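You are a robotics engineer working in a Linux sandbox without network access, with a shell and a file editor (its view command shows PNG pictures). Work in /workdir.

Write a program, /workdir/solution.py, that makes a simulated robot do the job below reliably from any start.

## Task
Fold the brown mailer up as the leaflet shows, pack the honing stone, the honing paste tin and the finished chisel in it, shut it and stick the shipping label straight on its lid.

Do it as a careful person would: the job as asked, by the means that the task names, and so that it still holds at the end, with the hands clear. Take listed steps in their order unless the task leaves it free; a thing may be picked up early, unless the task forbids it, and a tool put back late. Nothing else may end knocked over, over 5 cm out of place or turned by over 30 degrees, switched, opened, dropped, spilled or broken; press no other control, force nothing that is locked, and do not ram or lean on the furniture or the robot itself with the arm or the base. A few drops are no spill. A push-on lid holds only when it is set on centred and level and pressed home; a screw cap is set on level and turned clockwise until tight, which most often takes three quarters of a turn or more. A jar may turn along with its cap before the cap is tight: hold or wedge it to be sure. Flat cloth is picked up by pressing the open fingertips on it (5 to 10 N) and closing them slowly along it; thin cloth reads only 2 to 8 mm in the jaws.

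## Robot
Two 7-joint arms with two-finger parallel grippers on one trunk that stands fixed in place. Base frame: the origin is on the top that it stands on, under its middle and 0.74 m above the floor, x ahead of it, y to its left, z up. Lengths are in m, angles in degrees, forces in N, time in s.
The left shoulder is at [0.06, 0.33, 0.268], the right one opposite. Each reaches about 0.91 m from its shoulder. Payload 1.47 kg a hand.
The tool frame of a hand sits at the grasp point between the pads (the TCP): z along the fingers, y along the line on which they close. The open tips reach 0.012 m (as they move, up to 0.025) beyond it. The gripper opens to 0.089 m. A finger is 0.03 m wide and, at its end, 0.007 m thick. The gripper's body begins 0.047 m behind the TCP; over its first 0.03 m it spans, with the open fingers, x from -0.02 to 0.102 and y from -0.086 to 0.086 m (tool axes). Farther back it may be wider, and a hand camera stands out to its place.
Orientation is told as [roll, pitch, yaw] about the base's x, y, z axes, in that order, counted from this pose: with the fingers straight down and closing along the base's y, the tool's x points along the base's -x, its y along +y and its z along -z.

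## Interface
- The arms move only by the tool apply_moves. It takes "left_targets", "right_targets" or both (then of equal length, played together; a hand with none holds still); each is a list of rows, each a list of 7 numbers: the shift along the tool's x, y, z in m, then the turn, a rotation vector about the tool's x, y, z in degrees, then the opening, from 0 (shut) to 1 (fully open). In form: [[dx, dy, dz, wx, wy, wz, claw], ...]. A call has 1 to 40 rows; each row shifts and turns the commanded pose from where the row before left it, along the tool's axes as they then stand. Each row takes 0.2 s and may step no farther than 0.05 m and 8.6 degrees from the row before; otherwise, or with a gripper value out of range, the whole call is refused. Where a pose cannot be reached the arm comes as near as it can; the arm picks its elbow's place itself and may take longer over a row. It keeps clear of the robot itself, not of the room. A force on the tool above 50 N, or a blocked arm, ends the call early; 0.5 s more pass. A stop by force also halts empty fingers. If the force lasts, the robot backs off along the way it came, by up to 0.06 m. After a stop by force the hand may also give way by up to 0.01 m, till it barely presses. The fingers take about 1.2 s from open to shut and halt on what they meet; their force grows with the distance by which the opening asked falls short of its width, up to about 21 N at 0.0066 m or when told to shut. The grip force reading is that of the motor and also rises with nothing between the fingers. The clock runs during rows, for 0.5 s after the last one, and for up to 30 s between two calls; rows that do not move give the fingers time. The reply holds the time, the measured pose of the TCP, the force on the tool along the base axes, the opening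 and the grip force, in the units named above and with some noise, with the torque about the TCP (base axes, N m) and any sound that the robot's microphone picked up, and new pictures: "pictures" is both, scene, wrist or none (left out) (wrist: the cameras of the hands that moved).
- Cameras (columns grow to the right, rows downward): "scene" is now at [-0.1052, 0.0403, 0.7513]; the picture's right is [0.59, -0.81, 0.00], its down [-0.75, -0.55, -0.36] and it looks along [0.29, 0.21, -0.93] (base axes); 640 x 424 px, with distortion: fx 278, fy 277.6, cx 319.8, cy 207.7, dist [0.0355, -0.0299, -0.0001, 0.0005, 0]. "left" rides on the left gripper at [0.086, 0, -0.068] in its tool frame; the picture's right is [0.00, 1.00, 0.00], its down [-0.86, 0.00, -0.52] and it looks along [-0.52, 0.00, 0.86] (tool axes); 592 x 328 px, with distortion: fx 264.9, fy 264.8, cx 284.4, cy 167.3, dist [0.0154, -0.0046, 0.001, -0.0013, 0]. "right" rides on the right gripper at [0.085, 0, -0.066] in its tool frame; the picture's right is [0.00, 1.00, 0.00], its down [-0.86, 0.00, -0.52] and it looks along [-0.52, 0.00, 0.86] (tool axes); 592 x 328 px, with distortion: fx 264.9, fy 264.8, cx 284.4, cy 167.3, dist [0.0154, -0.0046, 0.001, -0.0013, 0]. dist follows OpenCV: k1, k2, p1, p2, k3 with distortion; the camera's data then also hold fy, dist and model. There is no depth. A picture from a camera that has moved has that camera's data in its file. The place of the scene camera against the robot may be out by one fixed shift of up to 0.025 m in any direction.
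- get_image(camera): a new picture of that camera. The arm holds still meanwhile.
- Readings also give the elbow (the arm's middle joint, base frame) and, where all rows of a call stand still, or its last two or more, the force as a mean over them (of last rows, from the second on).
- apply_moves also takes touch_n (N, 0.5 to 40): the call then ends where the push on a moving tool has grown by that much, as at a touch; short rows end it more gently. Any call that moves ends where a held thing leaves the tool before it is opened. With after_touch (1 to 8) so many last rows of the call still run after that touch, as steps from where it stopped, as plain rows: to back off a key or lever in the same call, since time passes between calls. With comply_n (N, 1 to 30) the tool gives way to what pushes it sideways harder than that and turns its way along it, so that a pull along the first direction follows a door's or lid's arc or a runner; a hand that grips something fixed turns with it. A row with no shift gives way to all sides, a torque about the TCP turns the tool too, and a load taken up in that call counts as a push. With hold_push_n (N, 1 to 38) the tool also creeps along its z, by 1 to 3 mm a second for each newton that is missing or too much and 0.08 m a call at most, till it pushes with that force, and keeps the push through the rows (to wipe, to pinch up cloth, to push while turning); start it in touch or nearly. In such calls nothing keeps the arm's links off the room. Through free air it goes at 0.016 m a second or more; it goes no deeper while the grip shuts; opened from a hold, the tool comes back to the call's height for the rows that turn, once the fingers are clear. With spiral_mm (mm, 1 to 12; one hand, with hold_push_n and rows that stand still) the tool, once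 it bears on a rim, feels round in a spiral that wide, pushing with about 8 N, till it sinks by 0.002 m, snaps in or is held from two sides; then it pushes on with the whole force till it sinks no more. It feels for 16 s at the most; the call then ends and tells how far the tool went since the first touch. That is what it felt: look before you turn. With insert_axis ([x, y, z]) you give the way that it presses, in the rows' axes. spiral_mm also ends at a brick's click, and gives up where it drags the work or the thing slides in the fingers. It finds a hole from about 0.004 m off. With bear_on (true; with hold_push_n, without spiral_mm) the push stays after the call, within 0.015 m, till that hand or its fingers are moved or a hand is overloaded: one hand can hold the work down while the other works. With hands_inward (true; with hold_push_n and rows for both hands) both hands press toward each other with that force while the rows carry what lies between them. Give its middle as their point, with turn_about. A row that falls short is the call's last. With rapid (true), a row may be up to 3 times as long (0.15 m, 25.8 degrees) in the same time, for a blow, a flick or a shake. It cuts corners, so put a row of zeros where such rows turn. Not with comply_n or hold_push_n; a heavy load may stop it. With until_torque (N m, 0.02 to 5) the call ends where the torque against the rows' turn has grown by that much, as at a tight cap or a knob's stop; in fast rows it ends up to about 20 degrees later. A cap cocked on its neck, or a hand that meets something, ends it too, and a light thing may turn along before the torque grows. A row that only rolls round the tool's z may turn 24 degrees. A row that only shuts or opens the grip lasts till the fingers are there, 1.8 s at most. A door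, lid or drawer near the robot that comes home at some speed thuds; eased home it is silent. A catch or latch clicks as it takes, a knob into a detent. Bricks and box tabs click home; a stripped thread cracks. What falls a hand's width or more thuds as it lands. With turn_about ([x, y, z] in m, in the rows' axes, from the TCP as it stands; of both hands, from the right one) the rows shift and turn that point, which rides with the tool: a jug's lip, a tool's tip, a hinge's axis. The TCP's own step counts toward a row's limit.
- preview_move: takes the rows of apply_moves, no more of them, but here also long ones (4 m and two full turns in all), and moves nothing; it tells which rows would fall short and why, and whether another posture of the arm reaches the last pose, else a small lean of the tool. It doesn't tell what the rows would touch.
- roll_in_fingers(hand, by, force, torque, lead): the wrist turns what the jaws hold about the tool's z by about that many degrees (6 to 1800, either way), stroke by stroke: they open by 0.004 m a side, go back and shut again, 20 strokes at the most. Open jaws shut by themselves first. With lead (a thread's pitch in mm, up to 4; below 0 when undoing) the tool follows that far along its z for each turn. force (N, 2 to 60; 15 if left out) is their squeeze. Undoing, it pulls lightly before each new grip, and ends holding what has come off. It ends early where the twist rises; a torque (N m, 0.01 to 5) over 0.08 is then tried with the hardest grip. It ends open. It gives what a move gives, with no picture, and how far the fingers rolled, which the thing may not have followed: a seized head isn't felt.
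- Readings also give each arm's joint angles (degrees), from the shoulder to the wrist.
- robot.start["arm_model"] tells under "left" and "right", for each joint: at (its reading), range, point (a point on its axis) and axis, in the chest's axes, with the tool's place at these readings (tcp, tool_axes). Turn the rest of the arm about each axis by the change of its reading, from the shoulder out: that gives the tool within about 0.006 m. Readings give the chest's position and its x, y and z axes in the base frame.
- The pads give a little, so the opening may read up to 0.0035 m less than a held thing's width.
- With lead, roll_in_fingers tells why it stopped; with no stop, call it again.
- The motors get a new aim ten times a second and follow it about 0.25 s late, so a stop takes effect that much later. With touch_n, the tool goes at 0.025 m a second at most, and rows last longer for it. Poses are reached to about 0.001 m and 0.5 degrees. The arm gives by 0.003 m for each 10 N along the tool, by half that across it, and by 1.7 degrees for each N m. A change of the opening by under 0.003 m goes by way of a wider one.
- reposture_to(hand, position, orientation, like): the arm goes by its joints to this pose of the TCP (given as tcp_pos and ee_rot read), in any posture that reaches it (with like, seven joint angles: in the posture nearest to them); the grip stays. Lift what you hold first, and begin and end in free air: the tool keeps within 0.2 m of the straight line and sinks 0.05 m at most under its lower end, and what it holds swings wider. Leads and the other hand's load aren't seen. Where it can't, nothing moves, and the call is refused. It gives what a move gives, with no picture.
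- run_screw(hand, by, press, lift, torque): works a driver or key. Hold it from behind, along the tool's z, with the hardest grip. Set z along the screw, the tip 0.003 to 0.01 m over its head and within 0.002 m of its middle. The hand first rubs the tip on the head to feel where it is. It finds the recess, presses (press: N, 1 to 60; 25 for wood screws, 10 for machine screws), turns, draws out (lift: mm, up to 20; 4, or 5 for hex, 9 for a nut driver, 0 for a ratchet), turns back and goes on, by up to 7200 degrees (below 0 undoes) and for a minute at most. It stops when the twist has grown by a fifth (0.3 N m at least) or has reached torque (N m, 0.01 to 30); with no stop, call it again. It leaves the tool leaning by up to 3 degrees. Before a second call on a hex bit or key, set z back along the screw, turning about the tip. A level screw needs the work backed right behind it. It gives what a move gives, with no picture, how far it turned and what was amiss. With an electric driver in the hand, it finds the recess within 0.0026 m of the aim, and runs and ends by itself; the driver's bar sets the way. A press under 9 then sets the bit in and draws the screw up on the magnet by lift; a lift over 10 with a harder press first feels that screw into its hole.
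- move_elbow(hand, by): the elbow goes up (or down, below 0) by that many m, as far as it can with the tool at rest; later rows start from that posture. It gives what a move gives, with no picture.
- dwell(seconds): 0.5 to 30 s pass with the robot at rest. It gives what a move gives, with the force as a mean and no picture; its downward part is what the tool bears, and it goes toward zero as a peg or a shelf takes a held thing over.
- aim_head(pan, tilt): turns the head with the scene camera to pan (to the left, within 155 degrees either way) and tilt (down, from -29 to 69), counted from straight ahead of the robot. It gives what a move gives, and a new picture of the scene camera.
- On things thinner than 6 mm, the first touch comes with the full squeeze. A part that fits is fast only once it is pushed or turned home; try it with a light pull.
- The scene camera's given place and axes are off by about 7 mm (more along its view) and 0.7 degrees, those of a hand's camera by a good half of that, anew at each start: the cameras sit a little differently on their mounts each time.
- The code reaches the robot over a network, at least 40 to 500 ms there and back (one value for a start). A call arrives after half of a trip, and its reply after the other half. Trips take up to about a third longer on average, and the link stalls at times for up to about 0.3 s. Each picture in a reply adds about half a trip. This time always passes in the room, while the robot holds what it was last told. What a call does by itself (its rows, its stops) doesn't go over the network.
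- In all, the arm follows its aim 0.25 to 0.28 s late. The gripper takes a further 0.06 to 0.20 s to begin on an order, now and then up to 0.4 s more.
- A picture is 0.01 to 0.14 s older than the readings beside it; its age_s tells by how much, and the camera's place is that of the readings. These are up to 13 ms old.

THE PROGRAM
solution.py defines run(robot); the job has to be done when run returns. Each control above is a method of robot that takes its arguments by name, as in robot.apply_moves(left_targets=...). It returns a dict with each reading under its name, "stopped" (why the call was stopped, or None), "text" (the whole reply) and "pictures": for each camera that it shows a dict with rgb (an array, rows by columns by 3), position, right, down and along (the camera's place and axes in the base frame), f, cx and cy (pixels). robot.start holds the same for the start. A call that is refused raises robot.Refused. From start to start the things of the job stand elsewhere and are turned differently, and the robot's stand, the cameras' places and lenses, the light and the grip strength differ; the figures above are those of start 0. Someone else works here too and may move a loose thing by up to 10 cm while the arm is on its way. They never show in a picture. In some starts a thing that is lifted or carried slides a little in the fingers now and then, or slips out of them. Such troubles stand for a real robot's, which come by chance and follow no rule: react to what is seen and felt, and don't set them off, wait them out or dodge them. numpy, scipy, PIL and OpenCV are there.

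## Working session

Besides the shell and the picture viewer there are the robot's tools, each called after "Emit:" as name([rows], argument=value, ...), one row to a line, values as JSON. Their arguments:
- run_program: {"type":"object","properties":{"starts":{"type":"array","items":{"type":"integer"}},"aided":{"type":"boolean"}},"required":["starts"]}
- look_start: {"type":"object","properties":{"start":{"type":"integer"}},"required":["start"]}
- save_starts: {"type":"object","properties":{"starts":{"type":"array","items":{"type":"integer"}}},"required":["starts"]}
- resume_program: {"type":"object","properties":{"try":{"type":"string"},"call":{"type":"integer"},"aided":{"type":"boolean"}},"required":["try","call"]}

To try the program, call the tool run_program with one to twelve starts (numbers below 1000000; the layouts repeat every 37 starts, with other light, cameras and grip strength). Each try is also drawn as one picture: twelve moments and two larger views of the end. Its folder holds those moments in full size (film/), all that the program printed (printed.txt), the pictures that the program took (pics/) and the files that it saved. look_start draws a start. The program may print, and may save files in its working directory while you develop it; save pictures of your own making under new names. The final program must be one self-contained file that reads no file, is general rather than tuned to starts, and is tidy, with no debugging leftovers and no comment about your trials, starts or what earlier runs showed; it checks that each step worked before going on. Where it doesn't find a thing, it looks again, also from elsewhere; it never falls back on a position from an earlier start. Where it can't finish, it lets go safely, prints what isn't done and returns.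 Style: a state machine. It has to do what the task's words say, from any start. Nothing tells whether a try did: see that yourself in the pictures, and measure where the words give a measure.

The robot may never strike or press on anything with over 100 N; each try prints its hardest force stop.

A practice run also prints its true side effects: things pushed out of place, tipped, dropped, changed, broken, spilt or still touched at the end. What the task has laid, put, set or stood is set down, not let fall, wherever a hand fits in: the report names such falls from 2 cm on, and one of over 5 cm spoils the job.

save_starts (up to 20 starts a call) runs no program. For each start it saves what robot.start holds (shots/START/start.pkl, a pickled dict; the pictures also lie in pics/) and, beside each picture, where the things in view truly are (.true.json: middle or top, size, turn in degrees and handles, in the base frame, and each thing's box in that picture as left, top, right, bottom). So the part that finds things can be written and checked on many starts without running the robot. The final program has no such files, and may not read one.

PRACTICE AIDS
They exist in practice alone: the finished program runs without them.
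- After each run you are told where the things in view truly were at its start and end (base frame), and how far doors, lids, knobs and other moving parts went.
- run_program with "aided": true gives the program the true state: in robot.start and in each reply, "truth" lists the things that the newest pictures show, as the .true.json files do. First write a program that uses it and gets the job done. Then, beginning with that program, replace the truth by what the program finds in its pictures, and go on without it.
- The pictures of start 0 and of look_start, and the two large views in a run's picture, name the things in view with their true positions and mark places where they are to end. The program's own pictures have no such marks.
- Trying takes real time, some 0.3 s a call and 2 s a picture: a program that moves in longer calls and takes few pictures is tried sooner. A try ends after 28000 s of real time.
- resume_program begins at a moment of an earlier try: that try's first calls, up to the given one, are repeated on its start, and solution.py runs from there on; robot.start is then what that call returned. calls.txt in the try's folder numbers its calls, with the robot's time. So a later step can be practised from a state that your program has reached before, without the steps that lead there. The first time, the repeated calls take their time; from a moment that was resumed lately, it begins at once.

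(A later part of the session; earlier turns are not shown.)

View /workdir/v/a.png

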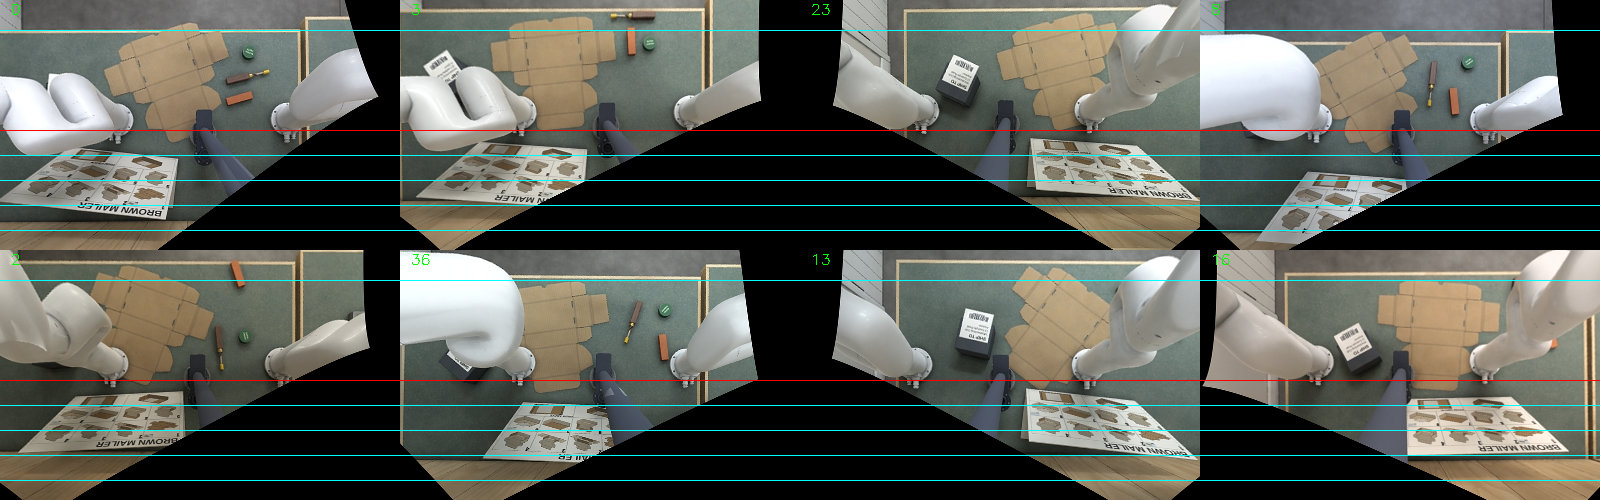

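```bash
cd /workdir; wc -l src/*.py dev.py tools/*.py; cat src/a_core.py src/ab_arm.py
```

```text
   132 src/a_core.py
   118 src/ab_arm.py
   224 src/ac_rig.py
   118 src/b_mailer.py
   171 src/c_paths.py
    77 src/d_handling.py
   232 src/e_fold.py
   160 src/f_room.py
   187 src/g_pack.py
    92 src/h_label.py
     3 src/i_seeing.py
    74 src/k_job.py
   112 dev.py
    24 tools/draw.py
    77 tools/fake.py
    32 tools/layouts.py
    18 tools/mont.py
    29 tools/short.py
  1880 total
import re

import cv2
import numpy as np
from scipy import ndimage, optimize, spatial
from scipy.spatial.transform import Rotation

HANDS = ("left", "right")
EX, EY, UP = np.eye(3)
SPAN = 0.089                        # full opening of a gripper
HOME_AXES = np.diag([-1.0, 1.0, -1.0])
SHOULDER = {"left": np.array([0.06, 0.33, 0.268]), "right": np.array([0.06, -0.33, 0.268])}
PARK = {"left": np.array([0.36, 0.48, 0.24]), "right": np.array([0.36, -0.48, 0.24])}
STILL = [(None,)]                   # a waypoint that stays where it is


class Failed(Exception):
    """A step could not be done, or its check showed that it did not work."""


# ---------------------------------------------------------------- geometry

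def vec(*values):
    return np.array(values, float)


def unit(v):
    return np.asarray(v, float) / np.linalg.norm(v)


def turn(axis, degrees):
    return Rotation.from_rotvec(np.radians(degrees) * unit(axis)).as_matrix()


def sin(degrees):
    return np.sin(np.radians(degrees))


def cos(degrees):
    return np.cos(np.radians(degrees))


def heading(v):
    return float(np.degrees(np.arctan2(v[1], v[0])))


def wrap(degrees, period=360.0):
    return (degrees + period / 2) % period - period / 2


def angle_between(a, b):
    return np.degrees(Rotation.from_matrix(a.T @ b).magnitude())


def keyframes(table, count):
    """Evenly spaced rows between the rows of a table."""
    table = np.array(table, float)
    at = np.linspace(0, len(table) - 1, count)
    return np.stack([np.interp(at, np.arange(len(table)), column) for column in table.T], 1)


def level(degrees):
    """The level direction with that heading."""
    return vec(cos(degrees), sin(degrees), 0)


def framed(x, z):
    return np.stack([x, np.cross(z, x), z], 1)


def tool_axes(camera_side, lean_to=None, lean=0.0):
    """Fingers down, camera toward camera_side, then the wrist leaned toward lean_to."""
    axes = framed(level(heading(camera_side)), -UP)
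    return axes if lean_to is None else turn(np.cross(UP, lean_to), lean) @ axes


def tip_reach(grip):
    """How far the fingertips stand beyond the TCP at this opening."""
    return np.interp(grip, [0, .12, .25, .38, .5, .62, .75, .88, 1],
                     [24.3, 24.9, 25.1, 24.8, 23.8, 22.1, 19.6, 16.2, 12.3]) / 1000


def tip_offset(axes, grip, side=None):
    """From the TCP to midway between the tips, or to the pad's end of the finger that lies toward side."""
    across = 0.0 if side is None else np.sign(axes[:, 1] @ side) * grip * SPAN / 2
    return axes @ vec(0, across, tip_reach(grip))


def tip_at(point, axes, grip, side=None):
    """The waypoint that puts that tip at point."""
    return point - tip_offset(axes, grip, side), axes, grip


def backed(waypoint, by):
    """That waypoint, drawn back along the fingers."""
    return waypoint[0] - by * waypoint[1][:, 2], *waypoint[1:]


def turned(waypoint, pivot, rotation):
    return pivot + rotation @ (waypoint[0] - pivot), rotation @ waypoint[1], *waypoint[2:]


def view(target, bearing, distance, slant):
    """The waypoint at which a hand's camera looks at target from that bearing, slant degrees off the vertical."""
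    axes = tool_axes(level(bearing), level(bearing), slant - 31)
    eye = target + distance * (sin(slant) * level(bearing) + cos(slant) * UP)
    return eye - axes @ vec(0.086, 0, -0.068), axes, 1.0


def hand_points(grip):
    """Points on the fingers and the body of a hand, in its tool frame."""
    half, reach = grip * SPAN * 500, tip_reach(grip) * 1000
    finger = [(x, half + y, s) for x in (-15, -5, 5, 15) for y in (0, 6) for s in range(0, 39, 2)]
    back = [(half + 13, s) for s in range(8, 49, 2)] + [(half + 13 + 3.5 * k, 48 + k) for k in range(1, 11)]
    finger += [(x, y, s) for x in (-7, 7) for y, s in back + [(half + 48, 65), (half + 48, 72)]]
    points = [(x, side * y, reach - s) for x, y, s in finger for side in (1, -1)]
    for xs, y, zs in (((-28, 37), 52, (-46, -156)), ((-55, -30), 18, (-81, -118)), ((72, 115), 20, (-64, -101))):
        points += [(x, across, z) for x in np.linspace(*xs, 4) for across in np.linspace(-y, y, 5) for z in np.linspace(*zs, 6)]
    return np.array(points) / 1000


def other(hand):
    return "right" if hand == "left" else "left"


def side_of(hand):
    return 1 if hand == "left" else -1


def near_hand(side):
    """The hand on that side of the mailer."""
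    return "left" if side > 0 else "right"


# ---------------------------------------------------------------- the arms

def column(x, y, radius, top):
    return np.array([(x + radius * cos(a), y + radius * sin(a), z)
                     for a in range(0, 360, 30) for z in np.arange(0, top, 0.025)])


TRUNK = np.vstack([column(-0.014, 0, 0.055, 0.6)] + [column(*SHOULDER[hand][:2], 0.063, 0.33) for hand in HANDS])
LEAFLET = np.array([(-0.04 - 0.4 * z, y, z) for y in np.arange(-0.5, 0.51, 0.04) for z in np.arange(0, 0.3, 0.04)])
BACK_PANEL = -0.21                  # no part of an arm goes farther back than this
HAND_BALLS, UPPER_ARM_BALLS = 16, 6


def trunk_gap(points):
    """How far points are from the feet of the mast and the arms."""
    feet = np.array([(-0.014, 0, 0.055), (*SHOULDER["left"][:2], 0.063), (*SHOULDER["right"][:2], 0.063)])
    return (np.linalg.norm(points[..., None, :2] - feet[:, :2], axis=-1) - feet[:, 2]).min(-1)


def hand_balls(grip):
    """Balls that enclose a hand: centre in its tool frame and radius."""
    half = grip * SPAN / 2
    pairs = [(0, half + 0.004, 0.012, 0.017), (0, half + 0.009, -0.015, 0.017), (0, half + 0.035, -0.045, 0.02),
             (0, 0.022, -0.07, 0.038), (0, 0.018, -0.125, 0.04)]
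    return np.array(pairs + [(x, -y, z, r) for x, y, z, r in pairs]
                    + [(-0.04, 0, -0.1, 0.027), (0.094, 0, -0.082, 0.03), (0.06, 0, -0.105, 0.015),
                       (0, 0, -0.175, 0.045), (0, 0, -0.225, 0.045), (0, 0, -0.262, 0.045)])


def balls_gap(first, second):
    """The least distance between two sets of balls, each (centres, radii), for every posture."""
    apart = np.linalg.norm(first[0][..., :, None, :] - second[0][..., None, :, :], axis=-1)
    return (apart - first[1][:, None] - second[1]).min((-2, -1))


class Arm:
    """The joints of one arm, from the robot's model of it. Angles are in radians, many postures at a time."""

    def __init__(self, hand, start):
        model, chest = start["arm_model"][hand], vec(*start["chest position"])
        self.hand, self.zero, self.limits = hand, np.radians(model["at"]), np.radians(model["range"])
        self.points, self.directions = np.array(model["point"]) + chest, np.array([unit(axis) for axis in model["axis"]])
        self.tcp, self.axes = np.array(model["tcp"]) + chest, np.array(model["tool_axes"]).T
        self.crosses = np.array([np.cross(np.eye(3), axis) for axis in self.directions])

    def chain(self, joints):
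        """The tool's place and axes, and a point and the direction of each joint's axis."""
        change = (joints - self.zero)[..., None, None]
        turns = np.eye(3) + np.sin(change) * self.crosses + (1 - np.cos(change)) * (self.crosses @ self.crosses)
        points, directions = np.empty((2, len(joints), 7, 3))
        rotation, shift = np.eye(3), 0
        for k in range(7):
            points[:, k], directions[:, k] = rotation @ self.points[k] + shift, rotation @ self.directions[k]
            rotation = rotation @ turns[:, k]
            shift = points[:, k] - rotation @ self.points[k]
        return rotation @ self.tcp + shift, rotation @ self.axes, points, directions

    def step(self, joints, positions, axes, free=1.0):
        """The least change of the joints toward these poses, as the robot picks it, and how far off they were."""
        at, now, points, directions = self.chain(joints)
        error = np.hstack([positions - at, 0.15 * np.cross(now, axes, axis=-2).sum(-1)])
        jacobian = np.concatenate([np.cross(directions, at[:, None] - points), 0.3 * directions], 2) * np.reshape(free, (-1, 1))
        change = (jacobian @ np.linalg.solve(jacobian.transpose(0, 2, 1) @ jacobian + 1e-4 * np.eye(6), error[..., None]))[..., 0]
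        return change / np.maximum(1, np.abs(change).max(1, keepdims=True) / 0.5), np.linalg.norm(error, axis=1)

    def follow(self, joints, poses):
        """The postures that the arm goes through on these poses, or None if it cannot follow them."""
        postures = [joints]
        for position, axes, *_ in poses:
            joints = postures[-1][None]
            for _ in range(8):
                change, off = self.step(joints, position[None], axes[None])
                joints = np.clip(joints + change, *self.limits.T)
                if off[0] < 0.004:
                    break
            else:
                return None
            postures.append(joints[0])
        return np.array(postures)

    def natural(self, positions, axes):
        """The elbow-up postures for these poses, and how far each falls short."""
        knees = positions - 0.247 * axes[..., 2] - SHOULDER[self.hand]
        joints = np.tile(np.radians(vec(0, -10, 0, 120, 0, 70, 0)), (len(positions), 1))
        joints[:, 0] = np.arctan2(knees[:, 1], knees[:, 0]) * self.directions[0, 2]
        for _ in range(12):
            _, now, _, directions = self.chain(joints)
            joints[:, 6] += np.arctan2((np.cross(now, axes, axis=-2).sum(-1) * directions[:, 6]).sum(1),
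                                       (now * axes)[..., :2].sum((1, 2)))
            change, off = self.step(joints, positions, axes, vec(1, 1, 0, 1, 1, 1, 1))
            joints += change
            joints[:, :6] = np.clip(joints[:, :6], *self.limits[:6].T)
        joints[:, 6] = wrap(joints[:, 6], 2 * np.pi)
        return joints, off

    def balls(self, joints, grip):
        """Balls (centres, radii) that enclose the hand, then the arm from its wrist up to its shoulder."""
        at, axes, points, directions = self.chain(joints)
        shoulder, arm_end, elbow, wrist = points[:, 1], points[:, 2], points[:, 3], points[:, 4]
        forearm, aside = side_of(self.hand) * directions[:, 4], side_of(self.hand) * directions[:, 5]
        links = [(wrist, 0.05), (wrist + 0.05 * aside, 0.042), (wrist + 0.05 * aside + 0.07 * forearm, 0.035)]
        links += [(wrist + back * forearm, 0.05) for back in (0.14, 0.21, 0.27, 0.33)]
        links += [(elbow + side * 0.045 * directions[:, 3], 0.06) for side in (1, -1)]
        links += [(shoulder + (arm_end - shoulder) * part, 0.06) for part in (0.8, 0.55, 0.3)]
        links += [(shoulder + side * 0.055 * directions[:, 1], 0.06) for side in (1, -1)]
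        links += [(shoulder + (arm_end - shoulder) * 0.25 - side_of(self.hand) * 0.07 * directions[:, 1], 0.05)]
        hand = hand_balls(grip)
        centres = np.concatenate([at[:, None] + hand[:, :3] @ axes.transpose(0, 2, 1), np.stack([c for c, _ in links], 1)], 1)
        return centres, np.r_[hand[:, 3], [radius for _, radius in links]]

    def ease(self, joints, balls):
        """How far postures are from the back panel and the table, from folding up the arm and from its stops."""
        centres, radii = balls[0][:, HAND_BALLS:], balls[1][HAND_BALLS:]
        stops = np.minimum(joints - self.limits[:, 0], self.limits[:, 1] - joints).min(1)
        return np.min([(centres[..., 0] - radii).min(1) - BACK_PANEL, (centres[..., 2] - radii).min(1) - 0.04,
                       np.linalg.norm(centres[:, 0] - SHOULDER[self.hand], axis=1) - 0.19, 0.25 * stops - 0.01], axis=0)
```

```bash
cd /workdir; cat src/ac_rig.py src/b_mailer.py
```

```text
class Rig:
    """The robot, with the commanded pose of each hand kept in the base frame."""

    def __init__(self, robot):
        self.robot = robot
        self.reply = robot.start
        self.arms = {hand: Arm(hand, robot.start) for hand in HANDS}
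        self.aim, self.grip = {}, {}
        self.loaded = set()         # hands whose commanded pose has crept away in a force-controlled move
        self.load = {hand: np.zeros((0, 3)) for hand in HANDS}      # points of what a hand carries, in its tool frame
        self.keep_off()
        for hand in HANDS:
            self.resync(hand)
            self.grip[hand] = float(np.clip(self.width(hand) / SPAN, 0, 1))

    def call(self, name, **arguments):
        self.reply = {**self.reply, **getattr(self.robot, name)(**arguments)}
        return self.reply

    def pose(self, hand):
        axes = Rotation.from_euler("xyz", self.reply[hand + "_ee_rot"], degrees=True).as_matrix()
        return vec(*self.reply[hand + "_tcp_pos"]), axes @ HOME_AXES

    def joints(self, hand):
        return np.radians(self.reply[hand + "_joint angles"])

    def balls(self, hand):
        return self.arms[hand].balls(self.joints(hand)[None], self.width(hand) / SPAN)

    def width(self, hand):
        return self.reply[hand + "_gripper_width"]

    def force(self, hand):
        return vec(*self.reply[hand + "_wrist_force"])

    def tip(self, hand, side=None):
        position, axes = self.pose(hand)
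        return position + tip_offset(axes, self.width(hand) / SPAN, side)

    def resync(self, hand):
        self.aim[hand] = self.pose(hand)

    def _poses(self, hand, waypoints, step, swing):
        """One pose per row. A waypoint is (position, axes, grip); what is left out or None stays."""
        position, axes = self.aim[hand]
        grip, poses = self.grip[hand], []
        for waypoint in waypoints:
            given = (*waypoint, None, None)[:3]
            goal, goal_axes, grip = (old if new is None else new for new, old in zip(given, (position, axes, grip)))
            spin = Rotation.from_matrix(axes.T @ goal_axes).as_rotvec()
            rows = max(np.linalg.norm(goal - position) / step, np.degrees(np.linalg.norm(spin)) / swing)
            rows = max(1, int(np.ceil(rows - 1e-6)))
            for part in np.arange(1, rows + 1) / rows:
                poses.append((position + (goal - position) * part,
                              axes @ Rotation.from_rotvec(spin * part).as_matrix(), grip))
            position, axes = goal, goal_axes
        return poses

    def play(self, paths, step=0.045, swing=8.4, carrying=False, **options):
        """Runs waypoints for one or both hands. Returns why the move ended early, or None.
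        Card that slips off the fingers ends it only when they are carrying."""
        plans = {hand: self._poses(hand, path, step, swing) for hand, path in paths.items()}
        length = max(len(plan) for plan in plans.values())
        for hand, plan in plans.items():
            self.check(hand, plan)
        for plan in plans.values():
            plan += plan[-1:] * (length - len(plan))
        for first in range(0, length, 40):
            targets = {}
            for hand, plan in plans.items():
                rows = targets[hand + "_targets"] = []
                for goal, goal_axes, grip in plan[first:first + 40]:
                    position, axes = self.aim[hand]
                    spin = np.degrees(Rotation.from_matrix(axes.T @ goal_axes).as_rotvec())
                    rows.append([float(v) for v in (*(axes.T @ (goal - position)), *spin, grip)])
                    self.aim[hand], self.grip[hand] = (goal, goal_axes), grip
            reply = self.call("apply_moves", **targets, **options)
            reason = reply["stopped"] or ("out of reach" if "out of reach" in reply["text"] else None)
            for hand in plans:
                if "hold_push_n" in options:
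                    self.loaded.add(hand)
                if reason or hand in self.loaded:
                    self.resync(hand)
                if "hold_push_n" not in options:
                    self.loaded.discard(hand)
            if reason and "held thing left" in reason and not carrying:
                row = re.search(r"row (\d+)", reason)
                rest = first + int(row[1]) - 1 if row else min(first + 40, length) - 1
                return self.play({hand: plan[rest:] for hand, plan in plans.items()}, step, swing, **options)
            if reason:
                return reason
        return None

    def check(self, hand, poses):
        """Refuses poses on which the arm would come to harm."""
        postures = self.arms[hand].follow(self.joints(hand), poses)
        if postures is None:
            raise Failed("a pose is out of the " + hand + " arm's reach")
        gaps = self.gaps(hand, postures, poses[-1][2])[:, ::2]
        if (gaps.min(0) < np.minimum(gaps[0] - 0.004, (-0.012, -0.02))).any():
            raise Failed("the " + hand + " arm has no room for a move")

    def together(self, paths, **options):
        """As play, where nothing but a touch that was asked for may end the move. Tells whether one did."""
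        reason = self.play(paths, **options)
        if reason and "changed by as much as was asked" not in reason:
            raise Failed("a move ended early: " + reason)
        return bool(reason)

    def move(self, hand, waypoints, **options):
        return self.together({hand: waypoints}, **options)

    def shift(self, hand, by, grip=None, **options):
        return self.move(hand, [(self.aim[hand][0] + by, None, grip)], **options)

    def set_grip(self, hand, grip):
        return self.move(hand, [(None, None, grip)])

    def route(self, hand, goal, height, vias, unwind):
        """Waypoints up to height, round the shoulder and down to goal. The wrist rolls all along the way, or
        between the two places vias; unwind takes it the other way round."""
        position, axes = self.aim[hand]
        shoulder = SHOULDER[hand]

        def polar(place, tool):
            lean = Rotation.align_vectors([tool[:, 2]], [-UP])[0]
            bearing = heading(place - 0.25 * tool[:, 2] - shoulder)
            roll = wrap(bearing - heading(lean.inv().apply(tool[:, 0])))
            return vec(np.hypot(*(place - shoulder)[:2]), heading(place - shoulder), max(place[2], height),
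                       *lean.as_rotvec(), bearing, roll)

        def pose(radius, azimuth, z, lean_x, lean_y, lean_z, bearing, roll):
            place = vec(shoulder[0] + radius * cos(azimuth), shoulder[1] + radius * sin(azimuth), z)
            upright = tool_axes((cos(bearing - roll), sin(bearing - roll)))
            return place, Rotation.from_rotvec((lean_x, lean_y, lean_z)).as_matrix() @ upright

        stops = [polar(position, axes), polar(*goal[:2])]
        joint = -side_of(hand) * np.degrees(self.joints(hand)[6])
        stops[0][7] = joint + wrap(stops[0][7] - joint)
        stops[1][7] -= 360 * unwind * np.sign(stops[1][7])
        if abs(stops[1][7]) > 240:
            return None
        stops[1:1] = [np.r_[polar(via, HOME_AXES)[:7], stop[7]] for via, stop in zip(vias, stops)]
        path = [(*pose(*stops[0]), self.grip[hand])] if position[2] < height - 0.002 else []
        for first, last in zip(stops, stops[1:]):
            (p, a), (q, b) = pose(*first), pose(*last)
            roll = abs(last[7] - first[7] - last[6] + first[6]) + np.degrees(np.linalg.norm((last - first)[3:6])) / 2
            rows = int(np.ceil(max(np.linalg.norm(q - p) / 0.042, roll / 8, angle_between(a, b) / 8, 1)))
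            path += [(*pose(*(first + (last - first) * part / rows)), goal[2]) for part in range(1, rows + 1)]
        return self._poses(hand, path + [goal], 0.045, 8.4)

    def is_free(self, hand, poses):
        """Whether the arm can take these poses with room to spare. Near its ends the way may be as narrow as there."""
        postures = self.arms[hand].follow(self.joints(hand), poses)
        if postures is None:
            return False
        postures = keyframes(postures, 2 * len(postures) - 1)
        gaps = np.minimum(*(self.gaps(hand, postures, grip) for grip in (self.grip[hand], poses[-1][2])))
        places, axes = self.arms[hand].chain(postures)[:2]
        needed = np.tile((0.035, 0.018, 0.0), (len(gaps), 1))
        for end in (0, -1):
            away = 0.2 * np.linalg.norm((places - places[end])[:, :2], axis=1) + 0.008 * np.linalg.norm(axes - axes[end], axis=(1, 2))
            needed = np.minimum(needed, gaps[end] - 0.005 + away[:, None])
        return (gaps >= needed).all() and gaps[-1, 0] > -0.01 and gaps[-1, 2] > -0.01

    def travel(self, hand, goal, **options):
        """Brings a hand to goal through free air, clear of the other arm and of what stands about."""
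        start, end = self.aim[hand][0], goal[0]
        near_start, near_end = (SHOULDER[hand] * vec(1, 1, 0) + 0.36 * unit((p - SHOULDER[hand]) * vec(1, 1, 0))
                                for p in (start, end))
        for _ in range(2):
            for vias in ((), (start, start), (end, end), (near_start, end), (start, near_end),
                         (near_start, near_end), (PARK[hand], PARK[hand])):
                for top in np.arange(min(start[2], end[2], 0.3), 0.4, 0.04):
                    for unwind in (False, True):
                        poses = self.route(hand, goal, top, vias, unwind)
                        if poses and self.is_free(hand, poses):
                            self.move(hand, poses, **options)
                            return self.lift_elbow(hand)
            if not self.lift_elbow(hand):
                break
        raise Failed("no free way was found for the " + hand + " hand")

    def lift_elbow(self, hand):
        """Brings up an elbow that has sunk to one side. Tells whether it did."""
        arm, (position, axes) = self.arms[hand], self.pose(hand)
        postures = np.vstack([self.joints(hand), arm.natural(position[None], axes[None])[0]])
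        sunk = np.diff(arm.chain(postures)[2][:, 3, 2])[0]
        gaps = self.gaps(hand, postures, self.grip[hand])
        if sunk < 0.025 or (gaps[1] < np.minimum(gaps[0], 0.02) - 0.002).any():
            return False
        self.call("move_elbow", hand=hand, by=float(sunk))
        return True

    def gaps(self, hand, postures, grip):
        """For each posture: how far the arm is from the other one and from what stands about, and its ease."""
        arm = self.arms[hand]
        centres, radii = balls = arm.balls(postures, grip)
        places, axes = arm.chain(postures)[:2]
        centres = np.concatenate([places[:, None] + self.load[hand] @ axes.transpose(0, 2, 1), centres], 1)
        radii = np.r_[np.full(len(self.load[hand]), 0.015), radii]
        about = self.obstacles.query(centres[:, :-UPPER_ARM_BALLS])[0] - radii[:-UPPER_ARM_BALLS]
        return np.stack([balls_gap((centres, radii), self.balls(other(hand))), about.min(1), arm.ease(postures, balls)], 1)

    def keep_off(self, *point_sets):
        self.obstacles = spatial.cKDTree(np.vstack([TRUNK, LEAFLET, *point_sets]))

    def push(self, hand, waypoints, direction, force, **options):
        """Runs waypoints while the hand keeps up a force along direction."""
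        axis = [float(v) for v in self.aim[hand][1].T @ unit(direction)]
        return self.move(hand, waypoints, hold_push_n=force, insert_axis=axis, **options)

    def press(self, hand, force, bias=0.0):
        """From just above a surface: down to the touch, then a push that lasts while the other hand works.
        The arm pushes askew at first; that is taken out, but for the sideways force bias."""
        if not self.shift(hand, -0.03 * UP, touch_n=4, step=0.005):
            raise Failed("nothing was felt under the holding hand")
        self.push(hand, STILL * 4, -UP, force, bear_on=True)
        for _ in range(2):
            askew = self.force(hand) * vec(1, 1, 0) + bias
            if np.linalg.norm(askew) > 2:
                self.push(hand, [(self.aim[hand][0] + 0.00055 * askew,)] + STILL * 2, -UP, force, bear_on=True)


# ---------------------------------------------------------------- the mailer

CARD = 0.003
FRONT, BACK, LID, TUCK = 0.0615, -0.0617, -0.125, -0.243        # creases of the flat blank, along its x
EAR, SIDE, TOP, INNER, WING = 0.1049, 0.1083, 0.1713, 0.1781, 0.097     # and along its y
WALL = 0.063
SIDE_REACH = 0.239
SIDES = (1, -1)


def blank_panels():
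    """name: (parent, a point of the crease, the way from it to the free edge, outline), as the blank lies flat.
    Its x runs from the middle of the base to the front wall, its y to the left."""
    def mirrored(half):
        return half + [(x, -y) for x, y in half[::-1]]

    def both_ends(half):
        return half + [(-x, y) for x, y in half[::-1]]

    panels = {"base": (None, None, None, mirrored([(61.5, 108.3), (-61.7, 108.3)])),
              "front": ("base", FRONT * EX, EX, mirrored([(61.5, 104.9), (124.5, 104.9)])),
              "back": ("base", BACK * EX, -EX, mirrored([(-61.7, 104.9), (-125, 104.9)])),
              "lid": ("back", LID * EX, -EX, mirrored([(-125, 97), (-243, 97)])),
              "tuck": ("lid", TUCK * EX, -EX, mirrored([(-243, 92), (-288, 92), (-300, 80)]))}
    ear = [(65, 104.9), (65, 162), (105, 162), (121, 145), (121, 104.9)]
    for side in SIDES:
        for name, parent, crease, outline in (
                ("front ear", "front", EAR, ear), ("back ear", "back", EAR, [(-x, y) for x, y in ear]),
                ("outer", "base", SIDE, both_ends([(63, 108.3), (63, 171.3)])),
                ("top", ("outer", side), TOP, both_ends([(60, 171.3), (60, 178.1)])),
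                ("inner", ("top", side), INNER, both_ends([(58, 178.1), (55, 239)])),
                ("wing", "lid", WING, [(-125, 97), (-140, 125), (-178, 150), (-219, 150), (-240, 97)])):
            panels[name, side] = (parent, side * crease * EY, side * EY, [(x, side * y) for x, y in outline])
    return {name: (*panel[:3], np.array(panel[3]) / 1000) for name, panel in panels.items()}


PANELS = blank_panels()


class Mailer:
    """Where the mailer stands and how far each crease is folded, in degrees."""

    def __init__(self, centre, facing, folds=None):
        self.centre, self.facing = vec(centre[0], centre[1], 0), facing
        self.x, self.y = vec(cos(facing), sin(facing), 0), vec(-sin(facing), cos(facing), 0)
        self.folds = {name: 0.0 for name in PANELS if name != "base"} | (folds or {})

    def folded(self, folds):
        return Mailer(self.centre, self.facing, self.folds | folds)

    def moved(self, centre, facing):
        return Mailer(centre, facing, self.folds)

    def at(self, x, y, z=0.0):
        return self.centre + x * self.x + y * self.y + z * UP

    def local(self, points):
        return (points - self.centre) @ np.stack([self.x, self.y, UP], 1)

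    def frame(self, name):
        """Rotation and shift that take a panel from the flat blank, whose mid-plane is z = 0, to its place."""
        parent, crease, outward, _ = PANELS[name]
        if parent is None:
            return np.stack([self.x, self.y, UP], 1), self.centre + CARD / 2 * UP
        rotation, shift = self.frame(parent)
        fold = turn(np.cross(outward, UP), self.folds[name])
        return rotation @ fold, shift + rotation @ (crease - fold @ crease)

    def on(self, name, x, y, inward=0.0):
        rotation, shift = self.frame(name)
        return rotation @ vec(x, y, inward) + shift

    def against(self, name, x, y, axes, grip=0.0, finger=None, face=-1):
        """The waypoint at which a hand, or its finger that lies toward finger, just touches a panel's outer (-1)
        or inner (1) face, with the tip beside that place of the panel."""
        rotation, shift = self.frame(name)
        position, points = tip_at(self.on(name, x, y), axes, grip, finger)[0], hand_points(grip)
        if finger is not None:
            points = points[points[:, 1] * (axes[:, 1] @ finger) > 0]
        away = face * rotation[:, 2]
        away = unit(away - max(0, away @ axes[:, 2]) * axes[:, 2])
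        local, local_away = (position + points @ axes.T - shift) @ rotation, away @ rotation
        needed = (face * CARD / 2 - local[:, 2]) / local_away[2]
        meets = within(PANELS[name][3], (local + np.outer(needed, local_away))[:, :2])
        return position + needed[meets].max(initial=0) * away, axes, grip

    def points(self, spacing=0.02):
        """Points all over the card."""
        found = []
        for name, (*_, outline) in PANELS.items():
            rotation, shift = self.frame(name)
            found.append(spread(outline, spacing) @ rotation[:, :2].T + shift)
        return np.vstack(found)


def within(outline, points):
    """Which of the points lie in a convex outline."""
    edges = np.roll(outline, -1, 0) - outline
    away = points[:, None] - outline
    turns = edges[:, 0] * away[..., 1] - edges[:, 1] * away[..., 0]
    return (turns >= 0).all(1) | (turns <= 0).all(1)


def spread(outline, spacing):
    """Points along a convex outline and within it."""
    rim = np.vstack([np.linspace(a, b, int(np.linalg.norm(b - a) / spacing) + 2)[:-1]
                     for a, b in zip(outline, np.roll(outline, -1, 0))])
    middle = outline.mean(0)
    rings = int(np.ptp(outline, axis=0).min() / 2 / spacing) + 1
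    return np.vstack([middle + (rim - middle) * part / rings for part in range(1, rings + 1)] + [middle])


def arc(outward, degrees, radius, behind=0.0):
    """From a level crease to a point of its flap, which lay toward outward and is folded up by degrees;
    behind is the distance from the flap's mid-plane toward its outer face."""
    return (radius * cos(degrees) + behind * sin(degrees)) * outward + (radius * sin(degrees) - behind * cos(degrees)) * UP
```

```bash
cd /workdir; cat src/c_paths.py src/d_handling.py
```

```text
# ---------------------------------------------------------------- where the hands go on the mailer

def both_sides(folds):
    """Folds by panel; a name that both sides have stands for both."""
    return {name: angle for name in PANELS for kind, angle in folds.items() if kind in (name, name[0])}


STARTED = {"front": 47, "back": 31, "lid": 3}               # how the card comes to rest after each stage
WALLS_UP = both_sides({"front": 89, "back": 66, "lid": 4, "front ear": -30})
EARS_IN = WALLS_UP | both_sides({"back": 55, "front ear": 88, "back ear": 89})
TRAY = EARS_IN | both_sides({"back": 84, "lid": -14, "outer": 90, "top": 84, "inner": 95})
OPEN = TRAY | both_sides({"lid": -17, "wing": 87, "tuck": 52})
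SHUT = OPEN | {"back": 87, "lid": 94, "tuck": 90}
SIDE_X = 0.014                      # where along a side wall the fingers work


def on_base(box, side, lean):
    """The hand that holds the base down while the one on that side raises the front wall."""
    return tip_at(box.at(-0.018, (0.008 - 0.001 * lean) * side), tool_axes(side * box.y, -side * box.y, lean), 0)


def scoop_path(box, side):
    """The outer finger slips under the front wall's edge and lifts it."""
    crease, axes = box.on("base", FRONT, 0.06 * side), tool_axes(-side * box.y, box.x, 25)
    tips = [crease + (WALL + ahead) * box.x + 0.002 * UP for ahead in (0.008, -0.003)]
    tips += [crease + arc(box.x, angle, WALL, CARD / 2) + depth * axes[:, 2] for angle, depth in
             ((14, 0.007), (22, 0.008), (30, 0.01), (40, 0.014), (50, 0.021), (58, 0.028), (63, 0.033))]
    return [tip_at(tip, axes, 0.33, box.x) for tip in tips]


def on_front_wall(box, side, angle, grip=0.0):
    """A hand that has the front wall, at that angle, between its fingers."""
    return tip_at(box.on("base", FRONT, 0.06 * side) + arc(box.x, angle, 0.03),
                  tool_axes(-side * box.y, box.x, 90 - angle), grip)


def base_lifted(box, side, tilt):
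    """That hand, as it tips the base up about the back crease."""
    place, axes, grip = turned(on_front_wall(box, side, 65 - tilt * 2 / 3), box.on("base", BACK, 0), turn(-box.y, tilt))
    return place + 0.003 * sin(tilt) * UP, axes, grip


def on_flat_lid(box, side):
    return tip_at(box.at(-0.15, 0.07 * side, 0.005), tool_axes(side * box.y, side * box.y, 12), 0)


def on_flat_side(box, side):
    return tip_at(box.at(0.01, 0.185 * side), tool_axes(box.x, side * box.y, 39), 0)


def front_path(box, side):
    """A finger lays the front wall over the base; the last waypoint is that of a firm crease."""
    rows = np.vstack([keyframes([(min(box.folds["front"] - 10, 70), 0.036), (85, 0.046), (120, 0.05), (140, 0.054)], 16), (160, 0.055)])
    return [box.folded({"front": angle}).against("front", FRONT + reach, 0.088 * side, tool_axes(box.x)) for angle, reach in rows]


def back_path(box, side):
    """A finger lifts the lid by that wing, and slides down it to lay the back wall over the base."""
    axes, rest, way = tool_axes(side * box.y), box.folds["back"], []
    for back, lid, reach, y in keyframes([(rest - 8, box.folds["lid"] - 3, 0.115, 0.131), ((rest + 85) / 2, 13, 0.146, 0.131),
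                                          (85, 17, 0.15, 0.131), (107, 20, 0.14, 0.126), (120, 12, 0.1, 0.104),
                                          (131, 4, 0.066, 0.088), (142, 0, 0.054, 0.085)], 25):
        name = ("wing", side) if y > WING + 0.007 else "lid" if reach > WALL else "back"
        way.append(box.folded({"back": back, "lid": lid}).against(name, BACK - reach, y * side, axes))
    return way


def holding(box, side, angle, grip=0.0):
    """The hand on that side when it holds the front wall, at that angle, out of the other hand's way."""
    return tip_at(box.on("base", FRONT, 0.03 * side) + arc(box.x, angle, 0.024),
                  turn(box.y, 90 - angle) @ tool_axes(side * box.y, side * box.y, 22), grip)


def ear_path(box, end, side):
    """A finger turns an ear right round; at the back the hand leans out of the way of the lid and its wing."""
    name, way = ("front ear" if end > 0 else "back ear", side), []
    table = [(0, 90, 14), (168, 90, 14)] if end > 0 else [(0, 90, 47), (45, 90, 44), (88, 85, 30), (132, 75, 18), (176, 60, 16)]
    for angle, bearing, lean in keyframes(table, 21):
        axes = tool_axes(box.x, cos(bearing) * box.x + sin(bearing) * side * box.y, lean)
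        way.append(box.folded({name: angle}).against(name, end * 0.087, side * (EAR + 0.04), axes))
    behind = 0.014 + 0.057 * sin(max(0, -box.folds[name]))
    return [(way[0][0] + end * behind * box.x, *way[0][1:])] + way


def on_back_ear(box, side, back, grip=0.0):
    """A hand that has that ear between its fingers, with the back wall at that angle."""
    bent = box.folded({"back": back, ("back ear", side): 90})
    rotation = bent.frame(("back ear", side))[0]
    axes = framed(side * rotation[:, 1], rotation[:, 0]) @ turn(EY, -22)
    return tip_at(bent.on(("back ear", side), BACK - 0.02, side * (EAR + 0.033)), axes, grip)


def under_side(box, side):
    return tip_at(box.at(SIDE_X, side * (SIDE_REACH - 0.019), 0.02), tool_axes(box.x, side * box.y, 45), 0)


def side_path(box, side):
    """The inner finger lifts the side, lays it over the ears and rolls its end down, while the outer one backs the wall."""
    way, inward = [], -side * box.y
    for outer, top, inner, reach, lean, grip in keyframes([
            (14, 6, 6, 0.04, 45, 0), (50, 8, 8, 0.04, 42, 0), (88, 10, 10, 0.04, 32, 0.3),
            (91, 45, 15, 0.041, 30, 0.72), (91, 70, 20, 0.041, 26, 0.72)], 21):
        bent = box.folded({("outer", side): outer, ("top", side): top, ("inner", side): inner})
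        way.append(bent.against(("inner", side), SIDE_X, side * (INNER + reach), tool_axes(box.x, -inward, lean), grip, inward))
    for down, reach, lean in keyframes([(8, 0.043, 24), (28, 0.048, 17), (48, 0.053, 8), (66, 0.057, 0)], 16):
        bent = box.folded({("outer", side): 90, ("top", side): 90, ("inner", side): down})
        tip = bent.on(("inner", side), SIDE_X, side * (INNER + reach), -CARD / 2)
        grip = (SIDE + CARD / 2 - side * box.local(tip)[1]) / cos(lean) / SPAN
        way.append(tip_at(tip, tool_axes(box.x, -inward, lean), grip, inward))
    return way


def on_side_wall(box, side, grip=0.1):
    """A hand that has a rolled side between its fingers."""
    return tip_at(box.at(SIDE_X, side * EAR, 0.011), tool_axes(box.x), grip)


def on_side_top(box, side):
    return tip_at(box.at(SIDE_X, side * EAR, 0.066), tool_axes(box.x, side * box.y, 10), 0)


def lid_back_path(box, side):
    return [box.folded({"lid": angle}).against("tuck", -0.278, 0.03 * side, tool_axes(box.x), face=1)
            for angle in np.linspace(box.folds["lid"] + 8, -42, 9)]


def on_wing(box, side, lid, angle, grip=0.0):
    bent = box.folded({"lid": lid, ("wing", side): angle})
    rotation = bent.frame(("wing", side))[0]
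    return tip_at(bent.on(("wing", side), -0.198, side * 0.132), framed(side * rotation[:, 1], rotation[:, 0]) @ turn(EY, -12), grip)


def pinch_path(box, side):
    """From the side, one finger lays the wing against the lid while the other comes to back the lid."""
    way, lid = [], box.frame("lid")[0]
    normal, axes = lid[:, 2], framed(side * box.y, lid[:, 0]) @ turn(EY, -55)
    for angle, spare in keyframes([(box.folds["wing", side] - 14, 0.014), (90, 0.012), (125, 0.004), (160, 0)], 13):
        place = box.folded({("wing", side): angle}).against(("wing", side), -0.198, side * (WING + 0.039), axes, 0.4, normal)[0]
        pad = place + tip_offset(axes, 0.4, normal)
        way.append(tip_at(pad, axes, ((pad - box.on("lid", LID, 0, -CARD / 2)) @ normal + spare) / SPAN, normal))
    return way


def on_tuck(box, side, lid, angle, grip=0.0):
    bent = box.folded({"lid": lid, "tuck": angle})
    return tip_at(bent.on("tuck", TUCK - 0.027, side * 0.03), framed(side * box.y, bent.frame("tuck")[0][:, 0]), grip)


def tuck_path(box, side, table, count):
    """A fingertip leads the tuck. Rows of the table: the lid's slope, the tuck's fold, the hand's lean."""
    return [box.folded({"lid": 180 - box.folds["back"] - slope, "tuck": tuck}).against(
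                "tuck", TUCK - 0.035, 0.01 * side, tool_axes(side * box.y, box.x, lean), 0.47, box.x)
            for slope, tuck, lean in keyframes(table, count)]


def lowering_path(box, side):
    start = 180 - box.folds["back"] - box.folds["lid"]
    return tuck_path(box, side, [(start + 8, box.folds["tuck"] - 4, 0), (min(86, start), 62, 5), (58, 76, 14)], 11)


def on_lid(box, side, slope, lean, grip):
    """The same hand, as its other finger bears on the lid."""
    return box.folded({"back": 90, "lid": 90 - slope}).against(
        "lid", TUCK + 0.03, 0.01 * side, tool_axes(side * box.y, box.x, lean), grip, -box.x)


def backstop(box, side, behind):
    """Open fingers behind the back wall, which keep the tray from sliding."""
    return tip_at(box.at(BACK - 0.015 - behind, 0.022 * side, 0.042), tool_axes(-box.x, -box.x + side * box.y, 17), 0.7)


# ---------------------------------------------------------------- holding and letting go

class Handling:
    """Keeps track of what each hand is at, so that it can always get away."""

    def engage(self, hand, kind, opening=None, back=0.06):
        self.busy[hand] = (kind, opening, back)

    def holds(self, hand, kind):
        return hand in self.busy and self.busy[hand][0] == kind

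    def let_go(self, *hands):
        for hand in hands:
            if hand in self.busy:
                _, opening, back = self.busy.pop(hand)
                if opening is not None:
                    self.rig.set_grip(hand, opening)
                self.rig.load[hand] = np.zeros((0, 3))
                self.rig.move(hand, [backed(self.rig.aim[hand], back)])

    def stand_by(self, *hands):
        """Takes hands out of the way, to where their cameras watch the mailer."""
        for hand in hands:
            self.let_go(hand)
            centre = self.box.centre
            post = view(vec(max(centre[0], 0.3), centre[1], 0.06), 52 * side_of(hand), 0.37, 47)
            if np.linalg.norm(post[0] - self.rig.aim[hand][0]) > 0.04:
                self.rig.travel(hand, post)

    def reach(self, hand, kind, waypoint, opening=None, back=0.06):
        """Brings a hand to where it starts on something."""
        self.let_go(hand)
        self.rig.travel(hand, waypoint)
        self.engage(hand, kind, opening, back)

    def grasp(self, hand, kind, waypoint, opening=0.3):
        """Takes hold of the card, coming along the fingers."""
        self.reach(hand, kind, backed(waypoint, 0.06), opening, 0.07)
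        if self.rig.move(hand, [backed(waypoint, 0.04)], step=0.02) or self.rig.move(hand, [waypoint], touch_n=9):
            raise Failed("a finger landed on the " + kind)
        self.rig.set_grip(hand, 0)
        if self.rig.width(hand) < 0.0015:
            raise Failed("the " + kind + " was not caught")

    def hold_down(self, hand, kind, waypoint, force, bias=0.0):
        if not self.holds(hand, kind):
            self.reach(hand, kind, (waypoint[0] + 0.018 * UP, *waypoint[1:]), back=0.05)
            self.rig.press(hand, force, bias)

    def carry(self, hand, goal):
        """Slides the mailer over the table to goal, by the grip that this hand has on it."""
        box, start = self.box, self.rig.aim[hand]
        way = [turned(start, box.centre, turn(UP, (goal.facing - box.facing) * part)) for part in np.linspace(0, 1, 6)]
        way = [(place + (goal.centre - box.centre) * part, axes) for (place, axes), part in zip(way, np.linspace(0, 1, 6))]
        self.rig.move(hand, [(place + 0.0025 * UP, axes) for place, axes in way] + way[-1:], step=0.02, swing=4)
        self.box = box.moved(goal.centre, goal.facing)
        self.look()

    def bring(self, stage, side=None):
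        """Sees that the mailer stands where that stage of the work has room; with side, that hand ends holding
        its front wall."""
        goal, box = self.places[stage][0], self.box
        astray = np.linalg.norm(goal.centre - box.centre) > 0.022 or abs(goal.facing - box.facing) > 6
        if side is None and not astray:
            return
        grips = [hand for hand in HANDS if self.holds(hand, "front wall") or (side is None and self.holds(hand, "side wall"))]
        hand = near_hand(side) if side else grips[0] if grips else near_hand(-box.centre[1] - goal.centre[1])
        self.stand_by(other(hand))
        if hand not in grips:
            self.let_go(hand)
            self.look()
            self.grasp(hand, "front wall", holding(self.box, side_of(hand), self.box.folds["front"], 0.4), 0.4)
            self.look()
        if astray:
            self.carry(hand, goal)
```

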